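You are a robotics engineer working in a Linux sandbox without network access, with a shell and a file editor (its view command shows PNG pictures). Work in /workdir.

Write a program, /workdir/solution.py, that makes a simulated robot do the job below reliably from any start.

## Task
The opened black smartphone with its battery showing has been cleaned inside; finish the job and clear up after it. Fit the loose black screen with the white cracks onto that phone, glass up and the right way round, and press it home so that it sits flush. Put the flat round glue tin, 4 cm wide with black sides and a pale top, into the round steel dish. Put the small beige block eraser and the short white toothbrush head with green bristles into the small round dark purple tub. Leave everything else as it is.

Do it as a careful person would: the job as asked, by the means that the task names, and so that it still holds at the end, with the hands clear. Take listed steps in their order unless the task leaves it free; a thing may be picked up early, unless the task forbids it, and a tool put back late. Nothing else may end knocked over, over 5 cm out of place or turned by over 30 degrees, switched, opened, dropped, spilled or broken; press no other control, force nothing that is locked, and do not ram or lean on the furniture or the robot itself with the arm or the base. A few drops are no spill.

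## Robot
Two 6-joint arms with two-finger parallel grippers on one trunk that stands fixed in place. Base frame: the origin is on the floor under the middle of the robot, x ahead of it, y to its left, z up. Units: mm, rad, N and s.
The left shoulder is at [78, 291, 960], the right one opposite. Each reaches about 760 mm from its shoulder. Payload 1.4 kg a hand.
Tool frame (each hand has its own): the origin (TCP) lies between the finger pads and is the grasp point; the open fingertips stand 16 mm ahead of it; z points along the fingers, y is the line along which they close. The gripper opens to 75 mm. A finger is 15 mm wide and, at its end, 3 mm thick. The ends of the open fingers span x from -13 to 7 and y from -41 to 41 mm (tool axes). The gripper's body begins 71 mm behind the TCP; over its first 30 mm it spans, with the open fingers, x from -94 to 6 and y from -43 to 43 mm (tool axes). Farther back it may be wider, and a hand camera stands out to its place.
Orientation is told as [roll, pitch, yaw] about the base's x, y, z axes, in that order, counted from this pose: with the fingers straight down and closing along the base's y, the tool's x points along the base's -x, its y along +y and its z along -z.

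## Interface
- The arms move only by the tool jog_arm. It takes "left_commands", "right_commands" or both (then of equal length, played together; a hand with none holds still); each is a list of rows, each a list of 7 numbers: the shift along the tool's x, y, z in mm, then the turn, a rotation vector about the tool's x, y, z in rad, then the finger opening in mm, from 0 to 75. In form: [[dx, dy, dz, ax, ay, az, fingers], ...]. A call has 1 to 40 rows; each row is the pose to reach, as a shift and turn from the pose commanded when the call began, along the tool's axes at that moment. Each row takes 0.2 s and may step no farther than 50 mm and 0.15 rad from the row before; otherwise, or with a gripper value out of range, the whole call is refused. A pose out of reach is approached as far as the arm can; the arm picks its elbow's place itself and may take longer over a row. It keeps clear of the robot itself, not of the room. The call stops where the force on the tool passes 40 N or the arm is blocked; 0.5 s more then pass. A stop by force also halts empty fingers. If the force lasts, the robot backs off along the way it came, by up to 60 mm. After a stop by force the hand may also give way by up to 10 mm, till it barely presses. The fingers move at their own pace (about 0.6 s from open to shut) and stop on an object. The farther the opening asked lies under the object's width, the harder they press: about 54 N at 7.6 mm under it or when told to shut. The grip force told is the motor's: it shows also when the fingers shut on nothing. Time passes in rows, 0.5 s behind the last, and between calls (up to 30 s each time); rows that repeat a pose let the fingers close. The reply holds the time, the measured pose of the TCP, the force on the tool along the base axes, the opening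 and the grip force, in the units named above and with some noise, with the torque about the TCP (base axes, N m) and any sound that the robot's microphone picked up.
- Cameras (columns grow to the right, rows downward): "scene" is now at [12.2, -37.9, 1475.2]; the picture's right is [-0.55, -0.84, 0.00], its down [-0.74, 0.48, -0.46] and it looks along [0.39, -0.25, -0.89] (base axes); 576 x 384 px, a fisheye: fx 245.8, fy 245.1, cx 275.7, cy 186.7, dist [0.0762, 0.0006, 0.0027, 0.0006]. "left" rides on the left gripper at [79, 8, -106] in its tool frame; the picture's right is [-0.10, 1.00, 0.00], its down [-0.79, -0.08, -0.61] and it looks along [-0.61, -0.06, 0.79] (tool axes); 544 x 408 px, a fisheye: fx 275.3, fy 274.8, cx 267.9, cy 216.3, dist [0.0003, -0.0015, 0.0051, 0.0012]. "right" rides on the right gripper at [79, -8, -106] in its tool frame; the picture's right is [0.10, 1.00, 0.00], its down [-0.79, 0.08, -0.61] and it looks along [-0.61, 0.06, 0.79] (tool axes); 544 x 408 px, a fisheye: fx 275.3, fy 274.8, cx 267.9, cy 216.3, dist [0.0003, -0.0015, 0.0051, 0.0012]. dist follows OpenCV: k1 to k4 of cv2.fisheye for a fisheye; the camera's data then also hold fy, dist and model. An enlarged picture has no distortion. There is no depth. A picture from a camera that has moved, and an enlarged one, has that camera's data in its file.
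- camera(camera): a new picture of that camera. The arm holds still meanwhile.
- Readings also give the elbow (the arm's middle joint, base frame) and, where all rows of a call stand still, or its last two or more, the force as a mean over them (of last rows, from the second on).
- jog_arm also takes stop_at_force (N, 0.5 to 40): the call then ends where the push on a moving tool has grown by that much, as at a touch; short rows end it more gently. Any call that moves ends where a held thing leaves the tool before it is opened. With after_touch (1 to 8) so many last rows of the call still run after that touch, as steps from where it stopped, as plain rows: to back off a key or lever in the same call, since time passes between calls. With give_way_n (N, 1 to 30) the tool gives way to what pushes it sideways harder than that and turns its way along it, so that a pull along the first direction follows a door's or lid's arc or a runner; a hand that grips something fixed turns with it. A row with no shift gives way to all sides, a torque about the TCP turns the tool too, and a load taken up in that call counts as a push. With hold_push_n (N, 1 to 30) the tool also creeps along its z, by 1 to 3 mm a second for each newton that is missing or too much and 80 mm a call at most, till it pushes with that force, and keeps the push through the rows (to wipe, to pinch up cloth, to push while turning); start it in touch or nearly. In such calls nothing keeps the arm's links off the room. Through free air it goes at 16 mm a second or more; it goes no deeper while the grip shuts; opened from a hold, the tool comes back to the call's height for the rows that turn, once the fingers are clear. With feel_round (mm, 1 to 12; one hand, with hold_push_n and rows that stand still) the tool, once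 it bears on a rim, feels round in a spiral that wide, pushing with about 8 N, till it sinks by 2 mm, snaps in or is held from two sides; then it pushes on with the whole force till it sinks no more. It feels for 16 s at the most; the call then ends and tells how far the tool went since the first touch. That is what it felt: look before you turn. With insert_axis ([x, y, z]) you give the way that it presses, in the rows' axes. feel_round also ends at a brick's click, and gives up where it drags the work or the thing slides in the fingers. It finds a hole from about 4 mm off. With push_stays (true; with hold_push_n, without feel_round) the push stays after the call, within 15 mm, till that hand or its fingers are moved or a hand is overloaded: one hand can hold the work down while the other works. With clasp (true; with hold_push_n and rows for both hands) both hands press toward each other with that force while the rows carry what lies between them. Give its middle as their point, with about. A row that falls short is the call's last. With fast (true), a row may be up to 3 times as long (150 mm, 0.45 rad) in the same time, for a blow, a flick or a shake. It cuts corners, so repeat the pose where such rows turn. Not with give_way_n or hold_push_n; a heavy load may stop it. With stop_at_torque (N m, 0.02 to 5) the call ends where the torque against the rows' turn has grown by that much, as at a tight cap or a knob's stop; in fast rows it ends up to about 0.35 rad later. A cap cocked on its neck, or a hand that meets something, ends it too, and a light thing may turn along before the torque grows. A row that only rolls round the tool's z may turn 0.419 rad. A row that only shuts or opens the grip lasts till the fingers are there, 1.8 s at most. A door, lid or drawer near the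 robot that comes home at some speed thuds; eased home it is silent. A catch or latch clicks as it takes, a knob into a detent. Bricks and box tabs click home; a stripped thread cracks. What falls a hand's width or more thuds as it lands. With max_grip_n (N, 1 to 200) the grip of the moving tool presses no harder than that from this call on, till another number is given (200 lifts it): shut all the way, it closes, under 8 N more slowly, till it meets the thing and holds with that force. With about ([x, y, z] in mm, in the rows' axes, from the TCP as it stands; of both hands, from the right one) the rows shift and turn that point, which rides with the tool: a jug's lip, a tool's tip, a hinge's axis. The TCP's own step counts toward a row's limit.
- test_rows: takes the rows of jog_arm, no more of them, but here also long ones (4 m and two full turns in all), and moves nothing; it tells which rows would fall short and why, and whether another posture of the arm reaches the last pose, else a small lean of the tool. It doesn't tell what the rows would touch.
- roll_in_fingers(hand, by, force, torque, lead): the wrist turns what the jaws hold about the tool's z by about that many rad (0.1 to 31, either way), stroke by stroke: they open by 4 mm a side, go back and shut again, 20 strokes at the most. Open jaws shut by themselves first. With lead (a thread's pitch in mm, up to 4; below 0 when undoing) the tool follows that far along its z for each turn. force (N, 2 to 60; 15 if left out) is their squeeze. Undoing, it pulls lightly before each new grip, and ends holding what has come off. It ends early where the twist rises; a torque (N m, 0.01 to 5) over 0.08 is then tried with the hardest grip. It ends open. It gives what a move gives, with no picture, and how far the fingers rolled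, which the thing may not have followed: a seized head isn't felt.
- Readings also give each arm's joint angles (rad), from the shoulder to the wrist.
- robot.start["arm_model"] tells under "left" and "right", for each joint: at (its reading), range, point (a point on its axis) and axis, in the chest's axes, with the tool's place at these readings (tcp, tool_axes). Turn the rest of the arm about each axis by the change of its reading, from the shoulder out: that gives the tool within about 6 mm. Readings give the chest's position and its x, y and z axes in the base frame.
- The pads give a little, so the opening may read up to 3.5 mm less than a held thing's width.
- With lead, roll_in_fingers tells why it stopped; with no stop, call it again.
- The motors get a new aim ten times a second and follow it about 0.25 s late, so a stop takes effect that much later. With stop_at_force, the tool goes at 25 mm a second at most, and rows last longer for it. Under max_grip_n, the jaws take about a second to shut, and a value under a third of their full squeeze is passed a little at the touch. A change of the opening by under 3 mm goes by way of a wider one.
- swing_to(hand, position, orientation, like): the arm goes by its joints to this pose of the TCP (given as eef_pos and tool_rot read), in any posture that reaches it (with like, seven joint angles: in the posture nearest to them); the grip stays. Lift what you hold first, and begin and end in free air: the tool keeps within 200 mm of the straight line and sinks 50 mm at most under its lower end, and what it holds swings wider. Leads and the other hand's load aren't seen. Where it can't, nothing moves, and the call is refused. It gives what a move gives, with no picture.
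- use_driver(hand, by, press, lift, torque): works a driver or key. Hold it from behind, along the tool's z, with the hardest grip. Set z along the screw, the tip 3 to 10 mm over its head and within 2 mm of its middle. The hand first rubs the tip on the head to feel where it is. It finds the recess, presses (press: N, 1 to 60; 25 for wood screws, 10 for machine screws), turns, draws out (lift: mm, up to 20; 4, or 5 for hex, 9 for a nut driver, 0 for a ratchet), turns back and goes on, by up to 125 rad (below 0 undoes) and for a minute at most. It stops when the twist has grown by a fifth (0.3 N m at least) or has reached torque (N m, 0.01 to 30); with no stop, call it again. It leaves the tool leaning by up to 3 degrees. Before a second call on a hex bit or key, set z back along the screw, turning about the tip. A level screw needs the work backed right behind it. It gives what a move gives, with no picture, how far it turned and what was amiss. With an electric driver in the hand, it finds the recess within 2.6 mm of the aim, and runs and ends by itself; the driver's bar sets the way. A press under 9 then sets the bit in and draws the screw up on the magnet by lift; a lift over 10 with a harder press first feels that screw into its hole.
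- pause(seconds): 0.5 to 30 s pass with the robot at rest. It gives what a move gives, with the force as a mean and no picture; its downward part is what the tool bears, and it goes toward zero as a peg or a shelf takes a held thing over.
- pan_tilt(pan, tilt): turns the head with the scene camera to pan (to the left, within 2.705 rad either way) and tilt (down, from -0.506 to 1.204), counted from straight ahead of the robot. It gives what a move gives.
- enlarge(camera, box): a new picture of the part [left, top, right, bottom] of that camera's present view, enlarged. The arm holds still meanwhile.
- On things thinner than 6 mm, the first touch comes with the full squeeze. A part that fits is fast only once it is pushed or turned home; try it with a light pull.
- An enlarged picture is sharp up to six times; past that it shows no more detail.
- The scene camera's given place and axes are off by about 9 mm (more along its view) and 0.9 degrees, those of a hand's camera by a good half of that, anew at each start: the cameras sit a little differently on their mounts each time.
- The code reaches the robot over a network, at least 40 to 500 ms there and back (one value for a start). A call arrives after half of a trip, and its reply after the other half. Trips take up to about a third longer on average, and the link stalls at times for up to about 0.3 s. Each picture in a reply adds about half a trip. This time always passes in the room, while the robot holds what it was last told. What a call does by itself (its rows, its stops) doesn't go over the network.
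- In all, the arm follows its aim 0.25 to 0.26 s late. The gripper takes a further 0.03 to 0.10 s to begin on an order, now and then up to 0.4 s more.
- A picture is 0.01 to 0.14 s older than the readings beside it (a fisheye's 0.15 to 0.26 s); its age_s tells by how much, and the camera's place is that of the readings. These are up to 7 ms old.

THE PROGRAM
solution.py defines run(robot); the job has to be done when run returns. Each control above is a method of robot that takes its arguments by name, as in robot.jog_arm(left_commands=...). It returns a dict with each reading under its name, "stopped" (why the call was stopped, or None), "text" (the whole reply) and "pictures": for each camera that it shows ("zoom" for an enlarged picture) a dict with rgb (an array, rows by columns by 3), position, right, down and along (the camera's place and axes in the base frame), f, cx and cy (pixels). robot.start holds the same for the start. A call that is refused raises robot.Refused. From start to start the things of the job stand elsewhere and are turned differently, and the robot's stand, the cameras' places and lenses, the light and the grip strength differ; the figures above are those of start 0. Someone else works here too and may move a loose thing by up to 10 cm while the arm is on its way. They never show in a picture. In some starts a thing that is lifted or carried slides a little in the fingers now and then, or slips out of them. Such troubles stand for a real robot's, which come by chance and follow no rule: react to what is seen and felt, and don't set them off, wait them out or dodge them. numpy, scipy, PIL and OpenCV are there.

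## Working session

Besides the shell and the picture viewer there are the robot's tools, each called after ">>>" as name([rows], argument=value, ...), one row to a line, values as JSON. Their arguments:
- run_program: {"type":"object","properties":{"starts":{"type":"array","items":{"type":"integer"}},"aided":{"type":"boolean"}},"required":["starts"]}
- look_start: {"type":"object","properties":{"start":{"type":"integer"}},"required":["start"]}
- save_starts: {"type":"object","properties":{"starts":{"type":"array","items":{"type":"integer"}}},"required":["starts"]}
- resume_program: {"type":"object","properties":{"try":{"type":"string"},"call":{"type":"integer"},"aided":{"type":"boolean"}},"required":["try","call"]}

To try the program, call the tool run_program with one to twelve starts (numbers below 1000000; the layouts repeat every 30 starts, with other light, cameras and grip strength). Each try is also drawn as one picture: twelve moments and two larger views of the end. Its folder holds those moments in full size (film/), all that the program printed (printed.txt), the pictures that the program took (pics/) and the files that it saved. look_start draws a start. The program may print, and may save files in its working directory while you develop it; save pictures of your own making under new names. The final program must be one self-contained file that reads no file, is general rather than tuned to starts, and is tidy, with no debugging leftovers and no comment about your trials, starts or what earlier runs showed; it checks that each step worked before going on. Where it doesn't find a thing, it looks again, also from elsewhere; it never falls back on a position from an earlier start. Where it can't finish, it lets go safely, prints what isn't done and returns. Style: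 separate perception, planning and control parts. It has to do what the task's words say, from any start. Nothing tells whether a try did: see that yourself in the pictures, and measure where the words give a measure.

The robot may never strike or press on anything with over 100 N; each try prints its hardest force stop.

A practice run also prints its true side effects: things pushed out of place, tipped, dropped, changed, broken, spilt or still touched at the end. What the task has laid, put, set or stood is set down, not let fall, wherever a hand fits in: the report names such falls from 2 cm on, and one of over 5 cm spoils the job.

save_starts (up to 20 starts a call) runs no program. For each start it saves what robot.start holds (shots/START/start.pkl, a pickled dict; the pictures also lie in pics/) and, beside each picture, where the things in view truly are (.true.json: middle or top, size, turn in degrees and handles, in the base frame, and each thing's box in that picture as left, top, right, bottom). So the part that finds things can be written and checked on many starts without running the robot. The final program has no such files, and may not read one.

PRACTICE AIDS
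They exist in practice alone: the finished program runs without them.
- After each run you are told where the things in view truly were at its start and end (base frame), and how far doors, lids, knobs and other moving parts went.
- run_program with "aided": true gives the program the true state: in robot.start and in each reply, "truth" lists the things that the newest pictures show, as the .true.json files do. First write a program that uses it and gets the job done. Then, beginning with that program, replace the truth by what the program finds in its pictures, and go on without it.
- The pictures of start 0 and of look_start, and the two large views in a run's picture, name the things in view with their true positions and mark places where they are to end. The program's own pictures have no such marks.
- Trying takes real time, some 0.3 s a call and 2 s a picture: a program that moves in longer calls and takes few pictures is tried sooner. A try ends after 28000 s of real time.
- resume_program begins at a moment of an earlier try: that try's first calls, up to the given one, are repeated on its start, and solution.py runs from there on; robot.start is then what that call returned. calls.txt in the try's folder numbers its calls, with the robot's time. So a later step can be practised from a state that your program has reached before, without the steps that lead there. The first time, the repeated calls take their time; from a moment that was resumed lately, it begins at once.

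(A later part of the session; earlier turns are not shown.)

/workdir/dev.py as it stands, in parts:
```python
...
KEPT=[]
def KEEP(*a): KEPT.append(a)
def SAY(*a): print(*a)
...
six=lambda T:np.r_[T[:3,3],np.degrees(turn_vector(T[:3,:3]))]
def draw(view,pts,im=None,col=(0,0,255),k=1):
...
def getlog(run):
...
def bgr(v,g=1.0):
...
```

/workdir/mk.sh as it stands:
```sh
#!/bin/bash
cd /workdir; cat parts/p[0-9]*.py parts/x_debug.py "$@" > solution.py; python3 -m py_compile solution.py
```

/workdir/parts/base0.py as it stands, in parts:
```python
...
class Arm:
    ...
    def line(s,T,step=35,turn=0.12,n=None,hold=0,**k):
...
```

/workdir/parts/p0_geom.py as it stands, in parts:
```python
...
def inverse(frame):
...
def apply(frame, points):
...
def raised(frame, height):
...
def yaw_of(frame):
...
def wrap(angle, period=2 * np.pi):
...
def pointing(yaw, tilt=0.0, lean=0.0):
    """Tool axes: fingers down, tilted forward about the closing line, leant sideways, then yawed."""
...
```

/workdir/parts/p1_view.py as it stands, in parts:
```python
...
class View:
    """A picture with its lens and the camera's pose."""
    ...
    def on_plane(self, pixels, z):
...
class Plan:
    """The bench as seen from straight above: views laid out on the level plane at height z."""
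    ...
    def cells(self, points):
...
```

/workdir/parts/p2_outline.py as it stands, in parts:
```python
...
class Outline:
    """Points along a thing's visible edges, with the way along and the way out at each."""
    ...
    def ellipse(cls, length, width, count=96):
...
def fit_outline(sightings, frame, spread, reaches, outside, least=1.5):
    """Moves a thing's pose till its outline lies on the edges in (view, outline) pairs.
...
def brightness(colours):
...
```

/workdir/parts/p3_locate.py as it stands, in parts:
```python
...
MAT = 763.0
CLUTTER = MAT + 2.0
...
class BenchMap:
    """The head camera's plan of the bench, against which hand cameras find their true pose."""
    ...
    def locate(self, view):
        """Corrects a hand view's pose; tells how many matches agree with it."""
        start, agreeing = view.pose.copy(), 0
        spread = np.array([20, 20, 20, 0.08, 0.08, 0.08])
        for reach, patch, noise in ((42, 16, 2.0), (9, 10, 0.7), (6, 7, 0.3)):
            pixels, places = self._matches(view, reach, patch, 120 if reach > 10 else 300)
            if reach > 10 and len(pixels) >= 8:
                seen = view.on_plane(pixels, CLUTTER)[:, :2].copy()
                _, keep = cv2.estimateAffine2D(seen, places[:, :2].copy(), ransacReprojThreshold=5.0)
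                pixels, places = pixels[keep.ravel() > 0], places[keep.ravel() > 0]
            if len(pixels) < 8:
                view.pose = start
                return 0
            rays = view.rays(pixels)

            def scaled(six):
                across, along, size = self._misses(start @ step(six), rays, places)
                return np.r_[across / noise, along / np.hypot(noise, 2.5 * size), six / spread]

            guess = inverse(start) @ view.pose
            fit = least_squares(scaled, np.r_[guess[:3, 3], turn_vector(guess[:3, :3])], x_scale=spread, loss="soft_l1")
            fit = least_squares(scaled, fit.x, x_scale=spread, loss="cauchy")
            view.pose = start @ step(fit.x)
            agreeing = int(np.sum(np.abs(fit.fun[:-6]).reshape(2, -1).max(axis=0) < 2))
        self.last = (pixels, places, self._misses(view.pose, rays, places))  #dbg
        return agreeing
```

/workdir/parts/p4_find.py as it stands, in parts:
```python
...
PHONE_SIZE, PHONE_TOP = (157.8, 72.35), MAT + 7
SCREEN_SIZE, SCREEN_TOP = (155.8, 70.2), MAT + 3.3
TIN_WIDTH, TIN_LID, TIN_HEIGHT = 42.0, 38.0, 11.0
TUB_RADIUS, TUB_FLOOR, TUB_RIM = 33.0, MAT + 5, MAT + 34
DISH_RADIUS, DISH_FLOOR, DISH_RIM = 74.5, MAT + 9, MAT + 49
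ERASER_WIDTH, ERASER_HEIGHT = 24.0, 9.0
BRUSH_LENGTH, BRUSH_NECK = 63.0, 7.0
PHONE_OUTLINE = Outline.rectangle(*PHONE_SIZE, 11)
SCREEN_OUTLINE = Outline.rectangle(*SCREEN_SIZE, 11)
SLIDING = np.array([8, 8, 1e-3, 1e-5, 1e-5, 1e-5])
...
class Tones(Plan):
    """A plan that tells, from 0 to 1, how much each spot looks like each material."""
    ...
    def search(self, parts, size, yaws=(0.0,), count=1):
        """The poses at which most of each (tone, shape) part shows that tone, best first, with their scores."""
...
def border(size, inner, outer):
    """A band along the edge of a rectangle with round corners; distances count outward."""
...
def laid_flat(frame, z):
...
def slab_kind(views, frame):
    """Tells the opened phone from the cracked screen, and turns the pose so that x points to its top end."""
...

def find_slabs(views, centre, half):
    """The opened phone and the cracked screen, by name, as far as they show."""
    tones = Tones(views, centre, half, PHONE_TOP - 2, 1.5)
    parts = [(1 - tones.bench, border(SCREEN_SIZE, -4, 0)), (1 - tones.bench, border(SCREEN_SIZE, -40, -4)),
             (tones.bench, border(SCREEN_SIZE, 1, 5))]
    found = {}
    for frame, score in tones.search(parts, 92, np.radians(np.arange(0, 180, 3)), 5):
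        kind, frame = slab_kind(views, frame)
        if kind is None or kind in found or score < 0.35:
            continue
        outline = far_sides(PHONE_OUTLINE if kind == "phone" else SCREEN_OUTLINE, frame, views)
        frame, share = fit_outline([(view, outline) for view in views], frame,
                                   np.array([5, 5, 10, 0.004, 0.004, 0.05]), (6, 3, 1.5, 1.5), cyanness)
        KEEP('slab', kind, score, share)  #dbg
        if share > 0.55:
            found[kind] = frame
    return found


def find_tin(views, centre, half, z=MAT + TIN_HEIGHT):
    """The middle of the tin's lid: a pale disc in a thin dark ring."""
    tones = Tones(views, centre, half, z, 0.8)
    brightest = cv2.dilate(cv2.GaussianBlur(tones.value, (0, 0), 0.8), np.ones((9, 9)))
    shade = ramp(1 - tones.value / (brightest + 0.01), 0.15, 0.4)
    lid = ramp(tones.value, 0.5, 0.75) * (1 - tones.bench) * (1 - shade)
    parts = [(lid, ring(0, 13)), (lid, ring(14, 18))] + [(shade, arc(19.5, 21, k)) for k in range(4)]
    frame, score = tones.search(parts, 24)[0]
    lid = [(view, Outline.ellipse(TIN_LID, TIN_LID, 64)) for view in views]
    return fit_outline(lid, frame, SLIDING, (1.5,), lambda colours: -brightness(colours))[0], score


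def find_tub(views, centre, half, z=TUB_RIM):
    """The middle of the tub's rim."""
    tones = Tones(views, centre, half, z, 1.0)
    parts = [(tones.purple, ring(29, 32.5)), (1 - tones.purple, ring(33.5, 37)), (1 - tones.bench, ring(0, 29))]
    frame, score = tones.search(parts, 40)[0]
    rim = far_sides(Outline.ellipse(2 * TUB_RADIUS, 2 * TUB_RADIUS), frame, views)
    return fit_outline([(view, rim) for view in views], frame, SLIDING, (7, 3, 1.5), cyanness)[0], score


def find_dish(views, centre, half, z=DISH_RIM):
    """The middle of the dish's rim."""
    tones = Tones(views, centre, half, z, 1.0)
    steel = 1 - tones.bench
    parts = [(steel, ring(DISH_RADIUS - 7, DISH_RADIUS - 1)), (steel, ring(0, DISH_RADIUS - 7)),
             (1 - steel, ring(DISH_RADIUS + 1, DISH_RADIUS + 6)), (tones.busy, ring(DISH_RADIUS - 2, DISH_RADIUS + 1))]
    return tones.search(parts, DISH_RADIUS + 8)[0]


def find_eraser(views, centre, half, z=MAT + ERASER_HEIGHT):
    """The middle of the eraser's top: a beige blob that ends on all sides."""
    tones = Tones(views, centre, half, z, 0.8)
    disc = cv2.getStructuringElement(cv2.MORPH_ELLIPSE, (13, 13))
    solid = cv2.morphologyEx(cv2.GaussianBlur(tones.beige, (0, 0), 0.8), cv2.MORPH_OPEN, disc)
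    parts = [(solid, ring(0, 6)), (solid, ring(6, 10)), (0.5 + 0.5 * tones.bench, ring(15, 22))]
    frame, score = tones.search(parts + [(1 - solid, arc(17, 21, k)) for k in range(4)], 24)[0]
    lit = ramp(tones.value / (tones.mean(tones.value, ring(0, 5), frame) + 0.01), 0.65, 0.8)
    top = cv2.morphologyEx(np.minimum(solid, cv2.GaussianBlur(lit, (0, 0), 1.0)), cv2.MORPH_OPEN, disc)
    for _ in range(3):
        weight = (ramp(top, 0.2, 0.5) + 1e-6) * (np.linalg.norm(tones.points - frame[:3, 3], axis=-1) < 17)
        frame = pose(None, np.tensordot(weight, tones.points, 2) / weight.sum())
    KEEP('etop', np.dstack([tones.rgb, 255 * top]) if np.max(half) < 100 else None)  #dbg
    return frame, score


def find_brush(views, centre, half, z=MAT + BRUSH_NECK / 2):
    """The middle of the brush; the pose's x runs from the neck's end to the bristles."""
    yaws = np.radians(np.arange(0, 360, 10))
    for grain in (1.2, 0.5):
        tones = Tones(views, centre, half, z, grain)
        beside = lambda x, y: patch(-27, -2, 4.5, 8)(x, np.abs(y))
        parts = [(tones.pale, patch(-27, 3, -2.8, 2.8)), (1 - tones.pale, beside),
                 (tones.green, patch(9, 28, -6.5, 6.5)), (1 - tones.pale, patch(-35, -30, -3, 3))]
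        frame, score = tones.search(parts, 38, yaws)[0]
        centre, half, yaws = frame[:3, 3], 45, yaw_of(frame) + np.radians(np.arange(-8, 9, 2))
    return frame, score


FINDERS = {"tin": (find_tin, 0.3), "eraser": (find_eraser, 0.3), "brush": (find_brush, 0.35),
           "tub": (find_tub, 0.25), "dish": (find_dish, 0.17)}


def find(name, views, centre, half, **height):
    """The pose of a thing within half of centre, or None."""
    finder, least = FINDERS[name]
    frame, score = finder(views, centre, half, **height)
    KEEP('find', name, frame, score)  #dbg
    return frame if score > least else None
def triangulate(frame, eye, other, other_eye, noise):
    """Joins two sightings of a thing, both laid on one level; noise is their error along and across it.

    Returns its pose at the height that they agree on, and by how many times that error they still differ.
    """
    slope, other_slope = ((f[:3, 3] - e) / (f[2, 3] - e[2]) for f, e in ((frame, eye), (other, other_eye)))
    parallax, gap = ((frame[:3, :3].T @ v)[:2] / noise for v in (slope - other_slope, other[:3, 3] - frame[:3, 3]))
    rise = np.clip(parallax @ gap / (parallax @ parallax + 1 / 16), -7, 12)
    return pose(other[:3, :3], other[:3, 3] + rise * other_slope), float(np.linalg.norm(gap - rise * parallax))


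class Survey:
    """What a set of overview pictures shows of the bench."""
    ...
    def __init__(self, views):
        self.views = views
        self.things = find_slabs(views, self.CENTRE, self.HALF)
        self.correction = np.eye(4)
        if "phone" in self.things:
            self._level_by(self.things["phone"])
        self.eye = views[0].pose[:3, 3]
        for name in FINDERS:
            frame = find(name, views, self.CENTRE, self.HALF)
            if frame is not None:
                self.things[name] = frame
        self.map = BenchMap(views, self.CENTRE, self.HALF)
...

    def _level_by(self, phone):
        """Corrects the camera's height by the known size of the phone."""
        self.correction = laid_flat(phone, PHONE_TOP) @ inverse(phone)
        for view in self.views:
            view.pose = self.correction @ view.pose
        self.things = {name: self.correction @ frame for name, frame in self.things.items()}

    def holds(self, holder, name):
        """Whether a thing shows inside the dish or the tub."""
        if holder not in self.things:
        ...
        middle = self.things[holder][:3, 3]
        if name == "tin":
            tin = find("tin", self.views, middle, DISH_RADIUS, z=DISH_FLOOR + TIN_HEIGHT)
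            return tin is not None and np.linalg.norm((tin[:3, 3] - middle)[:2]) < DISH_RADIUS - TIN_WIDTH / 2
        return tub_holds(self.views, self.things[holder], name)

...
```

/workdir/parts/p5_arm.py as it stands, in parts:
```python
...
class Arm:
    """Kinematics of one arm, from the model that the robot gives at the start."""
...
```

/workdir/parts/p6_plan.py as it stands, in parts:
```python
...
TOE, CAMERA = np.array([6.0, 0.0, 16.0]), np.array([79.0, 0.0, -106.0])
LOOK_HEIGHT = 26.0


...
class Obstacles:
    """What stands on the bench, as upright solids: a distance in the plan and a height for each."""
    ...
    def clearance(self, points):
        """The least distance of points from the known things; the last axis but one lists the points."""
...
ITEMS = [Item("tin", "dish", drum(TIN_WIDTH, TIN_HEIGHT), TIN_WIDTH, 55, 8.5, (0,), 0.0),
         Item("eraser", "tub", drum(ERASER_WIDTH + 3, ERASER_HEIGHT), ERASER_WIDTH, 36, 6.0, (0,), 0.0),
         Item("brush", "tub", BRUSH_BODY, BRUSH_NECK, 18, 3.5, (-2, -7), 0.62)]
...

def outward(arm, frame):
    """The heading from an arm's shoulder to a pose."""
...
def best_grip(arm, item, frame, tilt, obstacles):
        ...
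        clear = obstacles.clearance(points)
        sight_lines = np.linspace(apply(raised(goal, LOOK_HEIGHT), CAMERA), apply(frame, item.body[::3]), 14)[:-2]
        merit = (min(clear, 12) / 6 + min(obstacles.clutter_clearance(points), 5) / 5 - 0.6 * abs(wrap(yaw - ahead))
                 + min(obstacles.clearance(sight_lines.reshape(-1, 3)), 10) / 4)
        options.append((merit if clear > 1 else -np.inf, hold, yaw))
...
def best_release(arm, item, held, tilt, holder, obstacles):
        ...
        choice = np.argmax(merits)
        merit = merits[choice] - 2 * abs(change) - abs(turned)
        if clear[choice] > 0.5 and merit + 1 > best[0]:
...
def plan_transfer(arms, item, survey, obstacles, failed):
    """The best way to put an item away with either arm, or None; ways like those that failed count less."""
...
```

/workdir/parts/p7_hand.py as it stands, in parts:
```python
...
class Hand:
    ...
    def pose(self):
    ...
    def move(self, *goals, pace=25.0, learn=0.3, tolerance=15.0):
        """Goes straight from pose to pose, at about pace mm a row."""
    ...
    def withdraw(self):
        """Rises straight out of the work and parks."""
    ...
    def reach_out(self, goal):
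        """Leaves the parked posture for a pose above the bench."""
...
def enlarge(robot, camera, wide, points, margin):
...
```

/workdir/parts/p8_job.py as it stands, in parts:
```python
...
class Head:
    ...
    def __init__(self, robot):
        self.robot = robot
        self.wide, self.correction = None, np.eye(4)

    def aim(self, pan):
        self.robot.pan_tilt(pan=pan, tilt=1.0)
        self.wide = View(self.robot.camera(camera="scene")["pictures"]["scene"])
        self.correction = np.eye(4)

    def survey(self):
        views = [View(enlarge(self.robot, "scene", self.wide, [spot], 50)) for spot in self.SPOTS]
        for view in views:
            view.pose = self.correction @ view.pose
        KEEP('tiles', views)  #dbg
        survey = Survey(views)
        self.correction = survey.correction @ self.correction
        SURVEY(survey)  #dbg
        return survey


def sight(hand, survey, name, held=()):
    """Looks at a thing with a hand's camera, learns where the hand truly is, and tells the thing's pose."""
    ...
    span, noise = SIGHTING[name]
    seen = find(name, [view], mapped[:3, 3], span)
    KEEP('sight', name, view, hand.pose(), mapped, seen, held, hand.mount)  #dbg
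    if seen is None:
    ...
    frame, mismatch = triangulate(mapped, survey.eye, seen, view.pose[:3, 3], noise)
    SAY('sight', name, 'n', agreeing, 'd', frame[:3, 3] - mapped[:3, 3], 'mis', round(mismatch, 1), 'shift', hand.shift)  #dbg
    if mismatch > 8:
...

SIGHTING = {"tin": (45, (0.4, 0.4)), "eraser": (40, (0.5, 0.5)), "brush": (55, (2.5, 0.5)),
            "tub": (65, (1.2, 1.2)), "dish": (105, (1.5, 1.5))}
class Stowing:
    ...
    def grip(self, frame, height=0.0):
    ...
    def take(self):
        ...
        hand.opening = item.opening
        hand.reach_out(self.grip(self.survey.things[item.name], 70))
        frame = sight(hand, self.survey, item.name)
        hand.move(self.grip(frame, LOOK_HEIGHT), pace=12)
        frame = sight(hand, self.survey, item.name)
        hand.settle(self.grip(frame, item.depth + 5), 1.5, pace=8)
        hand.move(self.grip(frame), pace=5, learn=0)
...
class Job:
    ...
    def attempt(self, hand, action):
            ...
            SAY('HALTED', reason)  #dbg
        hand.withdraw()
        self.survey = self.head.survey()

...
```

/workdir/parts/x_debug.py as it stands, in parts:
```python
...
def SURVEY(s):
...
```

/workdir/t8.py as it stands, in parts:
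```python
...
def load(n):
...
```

```bash
cd /workdir && cat > a.py <<'E'
from dev import *
L,J=getlog('022_start5')
tiles=[k[1] for k in L if k[0]=='tiles']
views=tiles[0]
t=time.time()
tones = Tones(views, Survey.CENTRE, Survey.HALF, PHONE_TOP - 2, 1.5)
parts = [(1 - tones.bench, border(SCREEN_SIZE, -4, 0)), (1 - tones.bench, border(SCREEN_SIZE, -40, -4)),
         (tones.bench, border(SCREEN_SIZE, 1, 5))]
c=tones.search(parts, 92, np.radians(np.arange(0, 180, 3)), 5)
print(time.time()-t)
for f,s in c: print(six(f),s,slab_kind(views,f)[0])
found=find_slabs(views,Survey.CENTRE,Survey.HALF)
for k,f in found.items(): print(k,six(f))
ims=[]
for v in views[1:2]:
    im=None
    for f,s in c[:2]: im=draw(v,apply(f,SCREEN_OUTLINE.points),im,(0,255,255),1)
    for k,f in found.items(): im=draw(v,apply(f,(PHONE_OUTLINE if k=='phone' else SCREEN_OUTLINE).points),im,(0,0,255),1)
    ims.append(im)
print(im.shape)
cv2.imwrite('v/m.png',np.hstack(ims))
E
python3 a.py; head -12 runs/022_start5/say.txt | cut -c1-200
```

```text
1.3171722888946533
[441.5   3.  768.    0.    0.   87. ] 0.7900323271751404 phone
[366.5  10.5 768.    0.    0.   90. ] 0.5383774042129517 screen
[ 735.5 -213.   768.     0.     0.    90. ] 0.5238462686538696 None
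[ 590. -276.  768.    0.    0.   78.] 0.4777408242225647 None
[411.5  43.5 768.    0.    0.    0. ] 0.47700101137161255 None
phone [455.69    2.627 744.145  -0.021   0.038  86.228]
screen [366.16    9.636 767.635  -0.035   0.025  87.907]
(576, 576, 3)
calib 0.9124293785310734 [  77.3    5.5 -110.4]
calib 0.9027777777777778 [  85.5   -8.  -112.5]
SURVEY phone [456   3 770  86] screen [366  10 793  88] tin [463 141 774   0] eraser [581 -11 772   0] brush [518 142 766 -44] tub [387 131 797   0] dish [653  80 812   0]
  scores slab phone 0.79/1.00 slab screen 0.54/0.69 tin 0.90 eraser 0.72 brush 0.94 tub 0.61 dish 0.46
PLAN screen left 0.2
see 0.33 [ 0.   5.7  1.1  0.   0.  -0.1] at [371.8   9.4 794.6   0.   -0.  -92.2]
HALTED the screen is not where it was
SURVEY phone [456   3 770  86] screen [380   7 766  88] tin [463 141 774   0] eraser [581 -11 772   0] brush [518 142 766 -44] tub [387 131 797   0] dish [653  80 812   0]
  scores slab phone 0.81/1.00 slab screen 0.81/0.95 tin 0.89 eraser 0.72 brush 0.94 tub 0.61 dish 0.46
PLAN screen left 0.2
see 0.64 [-1.6  1.1 -0.8 -0.8  0.2  0.1] at [381.5   8.6 765.4  -0.5   0.8 -92. ]
see 0.71 [ 2.  -0.4 -1.  -0.6  0.   0. ] at [381.    6.6 764.4  -1.    1.3 -92. ]
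```

View /workdir/v/m.png

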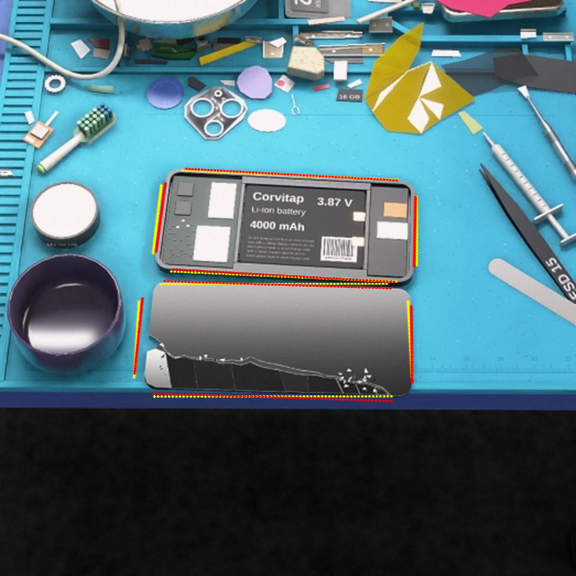

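```bash
cd /workdir && python3 - <<'E'
import re
def sub(f,a,b):
    s=open(f).read(); assert s.count(a)==1,(f,a,s.count(a)); open(f,'w').write(s.replace(a,b))
f='parts/p4_find.py'
sub(f,'74.5, MAT + 9, MAT + 49','74.5, MAT + 21, MAT + 49')
sub(f,'''def find_slabs(views, centre, half):
    """The opened phone and the cracked screen, by name, as far as they show."""''','''def find_slabs(views, centre, half, height_error=2.0):
    """The opened phone and the cracked screen, by name, as far as they show."""''')
sub(f,'np.array([5, 5, 10, 0.004, 0.004, 0.05])','np.array([5, 5, height_error, 0.004, 0.004, 0.05])')
sub(f,'''        self.correction = np.eye(4)
        if "phone" in self.things:
            self._level_by(self.things["phone"])
''','')
sub(f,'''    def _level_by(self, phone):
        """Corrects the camera's height by the known size of the phone."""
        self.correction = laid_flat(phone, PHONE_TOP) @ inverse(phone)
        for view in self.views:
            view.pose = self.correction @ view.pose
        self.things = {name: self.correction @ frame for name, frame in self.things.items()}

''','')
f='parts/p8_job.py'
sub(f,'''        self.wide, self.correction = None, np.eye(4)

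    def aim(self, pan):
        self.robot.pan_tilt(pan=pan, tilt=1.0)
        self.wide = View(self.robot.camera(camera="scene")["pictures"]["scene"])
        self.correction = np.eye(4)

    def survey(self):
        views = [View(enlarge(self.robot, "scene", self.wide, [spot], 50)) for spot in self.SPOTS]
        for view in views:
            view.pose = self.correction @ view.pose
        KEEP('tiles', views)  #dbg
        survey = Survey(views)
        self.correction = survey.correction @ self.correction
        SURVEY(survey)  #dbg
        return survey
''','''        self.wide, self.levelled = None, False

    def aim(self, pan):
        self.robot.pan_tilt(pan=pan, tilt=1.0)
        self.wide = View(self.robot.camera(camera="scene")["pictures"]["scene"])

    def correct(self, change):
        self.wide.pose = change @ self.wide.pose

    def survey(self):
        views = [View(enlarge(self.robot, "scene", self.wide, [spot], 50)) for spot in self.SPOTS]
        for view in views:
            view.pose = self.wide.pose
        phone = None if self.levelled else find_slabs(views, Survey.CENTRE, Survey.HALF, 12).get("phone")
        if phone is not None:
            self.correct(laid_flat(phone, PHONE_TOP) @ inverse(phone))
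            self.levelled = True
        for view in views:
            view.pose = self.wide.pose
        KEEP('tiles', views)  #dbg
        survey = Survey(views)
        SURVEY(survey)  #dbg
        return survey
''')
E
python3 - <<'E'
import sys; sys.path.insert(0,'/workdir')
from dev import *
L,J=getlog('022_start5')
views=[k[1] for k in L if k[0]=='tiles'][0]
for v in views: print(six(v.pose), v.centre, v.focal, v.rgb.shape)
E
```

```text
[  31.5     -0.1   1480.5   -108.667  108.78   -31.929] [-49.9 158.2] [1303.3 1303.3] (576, 576, 3)
[  31.5     -0.1   1480.5   -108.667  108.78   -31.929] [292.1 157.2] [1369.2 1369.2] (576, 576, 3)
[  31.5     -0.1   1480.5   -108.667  108.78   -31.929] [637.9 158.4] [1297.7 1297.7] (576, 576, 3)
[  31.5     -0.1   1480.5   -108.667  108.78   -31.929] [ -7.2 454.9] [1314.8 1314.8] (576, 576, 3)
[  31.5     -0.1   1480.5   -108.667  108.78   -31.929] [292.1 460.9] [1362.9 1362.9] (576, 576, 3)
[  31.5     -0.1   1480.5   -108.667  108.78   -31.929] [595.4 454.7] [1309. 1309.] (576, 576, 3)
```

```bash
cd /workdir && python3 - <<'E'
def sub(f,a,b):
    s=open(f).read(); assert s.count(a)==1,(f,a,s.count(a)); open(f,'w').write(s.replace(a,b))
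f='parts/p6_plan.py'
sub(f,'LOOK_HEIGHT = 26.0\n','')
sub(f,'''def outward(arm, frame):''','''def look_height(tilt):
    """How far above a grip the hand hovers so that its camera looks down steeply enough."""
    return max(26.0, 75.0 - (pointing(0, tilt) @ (CAMERA - TOE))[2])


def outward(arm, frame):''')
sub(f,'raised(goal, LOOK_HEIGHT)','raised(goal, look_height(tilt))')
sub(f,'apply(frame, item.body[::3]), 14)[:-2]','apply(frame, item.body[item.body[:, 2] >= 0]), 14)[:-2]')
sub(f,'''+ min(obstacles.clearance(sight_lines.reshape(-1, 3)), 10) / 4)''','''+ min(obstacles.clearance(sight_lines.reshape(-1, 3)), 10) / 3)''')
sub(f,'merit = merits[choice] - 2 * abs(change) - abs(turned)','merit = merits[choice] - 1.2 * abs(change) - abs(turned)')
f='parts/p8_job.py'
sub(f,'''        hand.reach_out(self.grip(self.survey.things[item.name], 70))
        frame = sight(hand, self.survey, item.name)
        hand.move(self.grip(frame, LOOK_HEIGHT), pace=12)
        frame = sight(hand, self.survey, item.name)
''','''        hover = look_height(self.plan.grip_tilt)
        hand.reach_out(self.grip(self.survey.things[item.name], hover + 44))
        frame = sight(hand, self.survey, item.name)
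        hand.move(self.grip(frame, hover), pace=12)
        frame = sight(hand, self.survey, item.name)
''')
sub(f,'''        hand.withdraw()
        self.survey''','''        self.head.correct(pose(None, -0.8 * hand.shift * [1, 1, 0]))
        hand.withdraw()
        self.survey''')
E
cat > a.py <<'E'
from dev import *
import pickle
for run,st in (('022_start5',5),('022_start1',1),('022_start8',8)):
    L,J=getlog(run)
    views=[k[1] for k in L if k[0]=='tiles'][-1]
    views=[k[1] for k in L if k[0]=='tiles'][1]
    start=pickle.load(open(glob.glob('shots/%d/start.pkl'%st)[0],'rb'))
    arms={s:Arm(start,s) for s in ('left','right')}
    ph=find_slabs(views,Survey.CENTRE,Survey.HALF,12)
    S=Survey(views)
    print({k:np.round(v[:3,3]) for k,v in S.things.items()})
    for item in ITEMS:
        t=time.time()
        p=plan_transfer(arms,item,S,Obstacles(S,item.name),[])
        R=(S.things[item.holder]@p.release)
        print(item.name,p.side,round(np.degrees(p.grip_yaw)),p.grip_tilt,p.hold,'rel',R[:3,3],'tilt',round(np.arccos(-R[2,2]),2),'merit',round(p.merit,2),round(time.time()-t,1),look_height(p.grip_tilt))
E
python3 a.py
```

```text
{'phone': array([456.,   3., 770.]), 'screen': array([380.,   7., 766.]), 'tin': array([463., 141., 774.]), 'eraser': array([581., -11., 772.]), 'brush': array([518., 142., 766.]), 'tub': array([387., 131., 797.]), 'dish': array([653.,  80., 812.])}
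tin left 47 0.35 0 rel [635.479  86.496 809.958] tilt 0.65 merit 9.8 2.1 26.0
eraser left -31 0.6 0 rel [385.788 131.569 795.872] tilt 0.3 merit 8.76 1.1 26.0
brush left 0 0.5 -2 rel [384.315 132.33  806.341] tilt 0.12 merit 9.35 0.5 26.0
{'screen': array([405., -30., 766.]), 'phone': array([486., -33., 770.]), 'tin': array([491., 106., 774.]), 'eraser': array([611., -46., 772.]), 'brush': array([547., 107., 766.]), 'tub': array([420., 104., 797.]), 'dish': array([682.,  45., 812.])}
tin left -93 0.5 0 rel [662.495  52.989 809.037] tilt 0.8 merit 7.45 2.3 26.0
eraser right 25 0.6 0 rel [420.222 104.11  797.999] tilt 0.45 merit 8.7 1.1 26.0
brush left 0 0.6 -2 rel [415.776 106.285 807.051] tilt 0.02 merit 9.11 0.5 26.0
{'screen': array([395., -47., 778.]), 'tin': array([391.,  83., 774.]), 'eraser': array([523., -61., 772.]), 'brush': array([461.,  92., 766.]), 'tub': array([318.,  87., 797.]), 'dish': array([595.,  29., 812.])}
tin left -45 0.2 0 rel [580.561  36.313 810.512] tilt 0.5 merit 10.48 1.2 26.0
eraser right 39 0.35 0 rel [318.151  86.922 792.087] tilt 0.35 merit 8.97 1.0 26.0
brush left 0 0.5 -2 rel [315.68   88.771 806.341] tilt 0.12 merit 9.44 0.5 26.0
```

```bash
cd /workdir && cat > a.py <<'E'
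from dev import *
L,J=getlog('022_start1')
ims=[]
for k in L:
    if k[0]=='tiles': tiles=k[1];M=None
    if k[0]=='sight' and k[1]=='tin':
        _,name,view,hp,mapped,seen,held,mount=k
        if M is None: M=BenchMap(tiles,Survey.CENTRE,Survey.HALF)
        p0=view.pose.copy()
        n=M.locate(view)
        print(n,six(p0),six(view.pose),mapped[:3,3],None if seen is None else seen[:3,3])
        for z in (770,774,778):
            f,s=find_tin([view],mapped[:3,3],45,z=z);print('   ',z,f[:3,3],s)
        T=Tones([view],mapped[:3,3],45,774,0.8)
        im=draw(view,apply(mapped,Outline.ellipse(38,38,32).points))
        im=im[60:360,110:440]
        ims.append(np.hstack([im,cv2.resize(bgr(T),(300,300))]))
cv2.imwrite('v/m.png',np.vstack([np.hstack(ims[i:i+2]) for i in range(0,6,2)]))
E
python3 a.py
```

```text
92 [392.338 150.361 900.745  95.485  65.954  47.344] [390.979 148.078 899.985  95.649  65.494  48.334] [490.447 106.017 774.   ] [490.316 107.147 774.   ]
    770 [493.616 104.542 770.   ] 0.5133450627326965
    774 [490.151 106.673 774.   ] 0.9712195992469788
    778 [487.316 108.425 778.   ] 0.7977394461631775
21 [375.695 138.362 854.093  99.61   67.923  50.627] [374.536 140.565 846.257  97.961  65.733  52.039] [490.447 106.017 774.   ] None
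    770 [489.459 109.275 770.   ] 0.34580063819885254
    774 [482.661 112.447 774.   ] 0.08107835799455643
    778 [476.462 115.219 778.   ] 0.024230269715189934
51 [528.43  249.955 880.342 100.992 -12.178  -0.481] [527.083 247.895 871.677 100.115 -14.088   1.392] [490.459 106.017 774.   ] [490.444 106.001 774.   ]
    770 [494.208 107.666 770.   ] 0.8606871962547302
    774 [495.286 113.873 774.   ] 0.4595635235309601
    778 [498.577 120.07  778.   ] 0.16445955634117126
0 [501.377 226.869 818.283  99.664  -7.285   2.916] [501.377 226.869 818.283  99.664  -7.285   2.916] [490.459 106.017 774.   ] None
    770 [500.409 101.834 770.   ] 0.10509655624628067
    774 [486.973 103.674 774.   ] 0.009031333029270172
    778 [495.521 122.404 778.   ] 0.012265367433428764
71 [527.91  244.437 892.51  106.37  -11.98   -1.297] [527.512 244.258 893.692 106.622 -11.72   -1.317] [490.448 106.018 774.   ] [490.186 105.51  774.   ]
    770 [487.381 100.399 770.   ] 0.18975818157196045
    774 [490.528 104.829 774.   ] 0.804896354675293
    778 [491.232 109.396 778.   ] 0.9812105298042297
41 [502.413 227.518 848.658 111.196 -11.267   0.654] [500.518 225.292 847.841 111.638 -11.101   1.864] [490.448 106.018 774.   ] None
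    770 [496.041 112.534 770.   ] 0.09165063500404358
    774 [496.826 119.475 774.   ] 0.035168446600437164
    778 [496.891 126.448 778.   ] 0.007665333803743124
```

View /workdir/v/m.png

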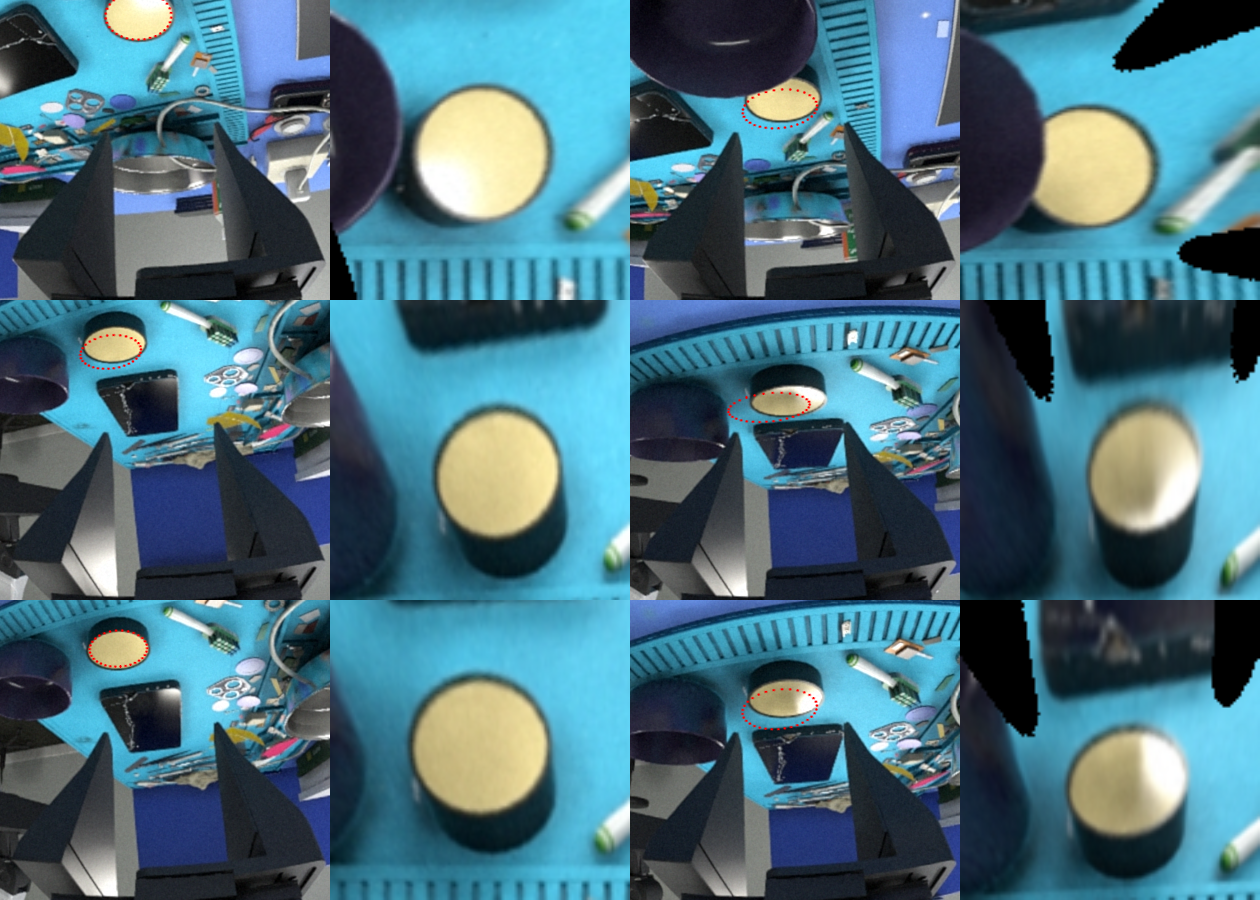

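```bash
cd /workdir && cat > a.py <<'E'
from dev import *
L,J=getlog('022_start1')
ims=[];i=0
for k in L:
    if k[0]=='tiles': tiles=k[1];M=None
    if k[0]=='sight' and k[1]=='tin':
        i+=1
        if i not in (3,5): continue
        _,name,view,hp,mapped,seen,held,mount=k
        if M is None: M=BenchMap(tiles,Survey.CENTRE,Survey.HALF)
        p0=view.pose.copy()
        for rep in range(4):
            n=M.locate(view)
            print(n,six(inverse(p0)@view.pose),view.pose[:3,3])
        px,pl,(ac,al,sz)=M.last
        P=Plan([view],(500,60),(170,190),CLUTTER,0.7)
        im=bgr(P);Q=Plan(tiles,(500,60),(170,190),CLUTTER,0.7);im2=bgr(Q)
        for p,q,a,b in zip(px,pl,ac,al):
            c=P.cells(view.on_plane(p,CLUTTER));d=P.cells(q)
            col=(0,255,0) if abs(a)<0.6 and abs(b)<5 else (0,0,255)
            cv2.circle(im,tuple(c.astype(int)),3,col,1);cv2.line(im,tuple(c.astype(int)),tuple((c+3*(d-c)).astype(int)),col,1)
        ims.append(im)
cv2.imwrite('v/m.png',np.hstack(ims+[im2]))
E
python3 a.py
```

```text
51 [-1.986 -7.86   3.927 -0.599  0.238  2.394] [527.083 247.895 871.677]
52 [-2.593 -8.924  5.713 -0.451  0.507  2.797] [526.414 246.447 870.21 ]
51 [-2.026 -7.894  4.802 -0.438  0.423  2.354] [526.941 247.057 871.461]
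62 [-2.002 -6.801  2.73  -0.592  0.188  2.128] [527.068 248.862 872.948]
71 [-0.256  1.227 -0.128  0.233  0.109 -0.21 ] [527.512 244.258 893.692]
75 [-0.276 -0.096  0.271  0.048  0.073  0.097] [527.618 244.249 892.314]
57 [-2.101 -5.799  3.591 -0.059  0.317  2.056] [526.17  242.965 885.746]
61 [-1.08  -9.433  1.547 -1.35  -0.027  2.182] [527.905 245.751 882.98 ]
```

View /workdir/v/m.png

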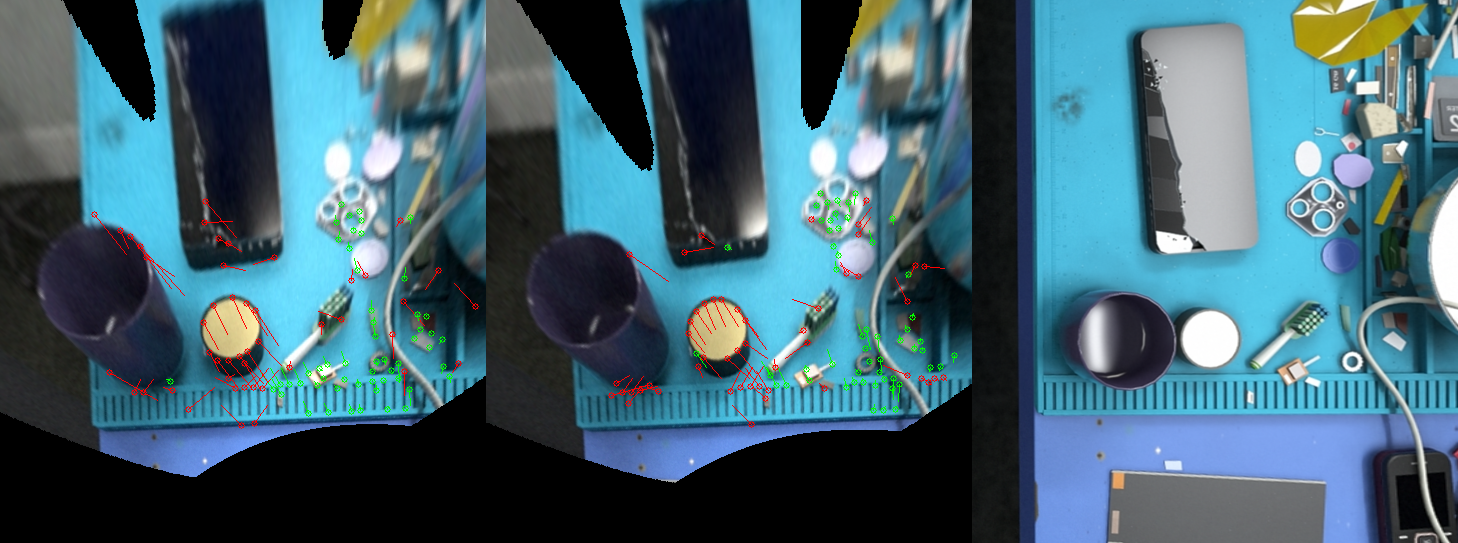

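```bash
cd /workdir && python3 - <<'E'
def sub(f,a,b):
    s=open(f).read(); assert s.count(a)==1,(f,a,s.count(a)); open(f,'w').write(s.replace(a,b))
f='parts/p4_find.py'
sub(f,'def find_tin(views, centre, half, z=MAT + TIN_HEIGHT):','def find_tin(views, centre, half, z):')
sub(f,'def find_tub(views, centre, half, z=TUB_RIM):','def find_tub(views, centre, half, z):')
sub(f,'def find_dish(views, centre, half, z=DISH_RIM):','def find_dish(views, centre, half, z):')
sub(f,'def find_eraser(views, centre, half, z=MAT + ERASER_HEIGHT):','def find_eraser(views, centre, half, z):')
sub(f,'def find_brush(views, centre, half, z=MAT + BRUSH_NECK / 2):','def find_brush(views, centre, half, z):')
sub(f,'''    lid = [(view, Outline.ellipse(TIN_LID, TIN_LID, 64)) for view in views]
    return fit_outline(lid, frame, SLIDING, (1.5,), lambda colours: -brightness(colours))[0], score
''','''    return fit_lid(views, frame, 1e-3)[0], score


def fit_lid(views, frame, height_error):
    lid = [(view, Outline.ellipse(TIN_LID, TIN_LID, 64)) for view in views]
    spread = np.array([8, 8, height_error, 1e-5, 1e-5, 1e-5])
    return fit_outline(lid, frame, spread, (2.5, 1.5), lambda colours: -brightness(colours))
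''')
sub(f,'''FINDERS = {"tin": (find_tin, 0.3), "eraser": (find_eraser, 0.3), "brush": (find_brush, 0.35),
           "tub": (find_tub, 0.25), "dish": (find_dish, 0.17)}


def find(name, views, centre, half, **height):
    """The pose of a thing within half of centre, or None."""
    finder, least = FINDERS[name]
    frame, score = finder(views, centre, half, **height)
''','''FINDERS = {"tin": (find_tin, MAT + TIN_HEIGHT, 0.3), "eraser": (find_eraser, MAT + ERASER_HEIGHT, 0.3),
           "brush": (find_brush, MAT + BRUSH_NECK / 2, 0.35), "tub": (find_tub, TUB_RIM, 0.25),
           "dish": (find_dish, DISH_RIM, 0.17)}


def find(name, views, centre, half, rises=(0,)):
    """The pose of a thing within half of centre, or None; rises are heights to try beside its usual one."""
    finder, z, least = FINDERS[name]
    frame, score = max((finder(views, centre, half, z + rise) for rise in rises), key=lambda found: found[1])
''')
sub(f,'''    """Joins two sightings of a thing, both laid on one level; noise is their error along and across it.
''','''    """Joins two sightings of a thing; noise is their error along and across it.
''')
sub(f,'''    parallax, gap = ((frame[:3, :3].T @ v)[:2] / noise for v in (slope - other_slope, other[:3, 3] - frame[:3, 3]))
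    rise = np.clip(parallax @ gap / (parallax @ parallax + 1 / 16), -7, 12)
    return pose(other[:3, :3], other[:3, 3] + rise * other_slope), float(np.linalg.norm(gap - rise * parallax))
''','''    place = other[:3, 3] + (frame[2, 3] - other[2, 3]) * other_slope
    parallax, gap = ((frame[:3, :3].T @ v)[:2] / noise for v in (slope - other_slope, place - frame[:3, 3]))
    rise = np.clip(parallax @ gap / (parallax @ parallax + 1 / 16), -9, 12)
    return pose(other[:3, :3], place + rise * other_slope), float(np.linalg.norm(gap - rise * parallax))
''')
sub(f,'DISH_RADIUS, z=DISH_FLOOR + TIN_HEIGHT)','DISH_RADIUS, [DISH_FLOOR - MAT])')
f='parts/p3_locate.py'
sub(f,'spread = np.array([20, 20, 20, 0.08, 0.08, 0.08])','spread = np.array([15, 15, 6, 0.06, 0.06, 0.06])')
f='parts/p6_plan.py'
sub(f,'- 0.6 * abs(wrap(yaw - ahead))','- 0.6 * abs(wrap(yaw - ahead))\n                 - 0.8 * (1 - np.cos(yaw + yaw_of(frame)))')
sub(f,'''    return max(26.0, 75.0 - (pointing(0, tilt) @ (CAMERA - TOE))[2])''','''    ahead, _, height = pointing(0, tilt) @ (CAMERA - TOE)
    return max(26.0, 0.72 * abs(ahead) - height)''')
f='parts/p8_job.py'
sub(f,'''    seen = find(name, [view], mapped[:3, 3], span)
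''','''    seen = find(name, [view], mapped[:3, 3], span, (0, -4, 4, -8, 8) if name == "tin" else (0,))
''')
sub(f,'''    SAY('sight', name''','''    if name == "tin":
        SAY('  tri', frame[:3, 3] - mapped[:3, 3])  #dbg
        frame = fit_lid([view], seen, 8)[0]
    SAY('sight', name''')
sub(f,'"tin": (45, (0.4, 0.4))','"tin": (50, (0.8, 0.8))')
E
cat > a.py <<'E'
from dev import *
for run in ('022_start1','022_start5','022_start8'):
  L,J=getlog(run)
  for k in L:
    if k[0]=='tiles': tiles=k[1];M=None
    if k[0]=='sight' and k[1]=='tin':
        _,name,view,hp,mapped,seen,held,mount=k
        f=find('tin',[view],mapped[:3,3],50,(0,-4,4,-8,8))
        if f is None: print('none');continue
        g,sh=fit_lid([view],f,8)
        t,mis=triangulate(mapped,tiles[0].pose[:3,3],f,view.pose[:3,3],(.8,.8))
        print(run,round(KEPT[-1][3],2),f[:3,3]-mapped[:3,3],'pnp',g[:3,3]-mapped[:3,3],round(sh,2),'tri',t[:3,3]-mapped[:3,3],round(mis,1))
E
python3 a.py; ./mk.sh
```

```text
022_start1 0.93 [-0.123  1.115  0.   ] pnp [-0.821  1.422  0.954] 1.0 tri [ 1.349  0.466 -1.905] 0.3
022_start1 0.55 [ 6.033  0.379 -8.   ] pnp [ 3.822  0.67  -6.667] 0.75 tri [ 3.805  0.968 -6.375] 0.4
022_start1 0.94 [ 0.208 -0.079  0.   ] pnp [0.672 2.061 1.634] 1.0 tri [ 0.198 -0.116 -0.027] 0.3
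none
022_start1 0.98 [1.226 3.955 4.   ] pnp [0.848 2.585 2.747] 1.0 tri [ 0.079 -0.302  0.375] 0.5
022_start1 0.37 [ 3.577 -1.954 -8.   ] pnp [ 3.419 -2.898 -8.537] 0.64 tri [ 3.782  1.071 -5.975] 0.3
022_start5 0.94 [-1.902 -2.65   4.   ] pnp [-1.449 -2.12   3.038] 1.0 tri [ 0.439  0.059 -0.801] 0.1
022_start5 0.95 [ 0.179 -0.044  0.   ] pnp [-1.191 -1.171  1.87 ] 1.0 tri [ 0.17  -0.053  0.013] 0.2
022_start8 0.96 [-1.497  1.42   4.   ] pnp [-1.036  0.807  2.505] 1.0 tri [-0.287 -0.088  0.515] 0.1
022_start8 0.95 [-0.23  -0.689  0.   ] pnp [-0.95   0.609  1.901] 1.0 tri [-0.691 -0.159  0.922] 0.3
```

```bash
cd /workdir && python3 - <<'E'
def sub(f,a,b):
    s=open(f).read(); assert s.count(a)==1,(f,a,s.count(a)); open(f,'w').write(s.replace(a,b))
f='parts/p4_find.py'
sub(f,'''    return fit_lid(views, frame, 1e-3)[0], score


def fit_lid(views, frame, height_error):
    lid = [(view, Outline.ellipse(TIN_LID, TIN_LID, 64)) for view in views]
    spread = np.array([8, 8, height_error, 1e-5, 1e-5, 1e-5])
    return fit_outline(lid, frame, spread, (2.5, 1.5), lambda colours: -brightness(colours))
''','''    lid = [(view, Outline.ellipse(TIN_LID, TIN_LID, 64)) for view in views]
    return fit_outline(lid, frame, SLIDING, (1.5,), lambda colours: -brightness(colours))[0], score
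''')
f='parts/p8_job.py'
sub(f,'''    if name == "tin":
        SAY('  tri', frame[:3, 3] - mapped[:3, 3])  #dbg
        frame = fit_lid([view], seen, 8)[0]
''','')
E
./mk.sh
```

```text
(no output)
```

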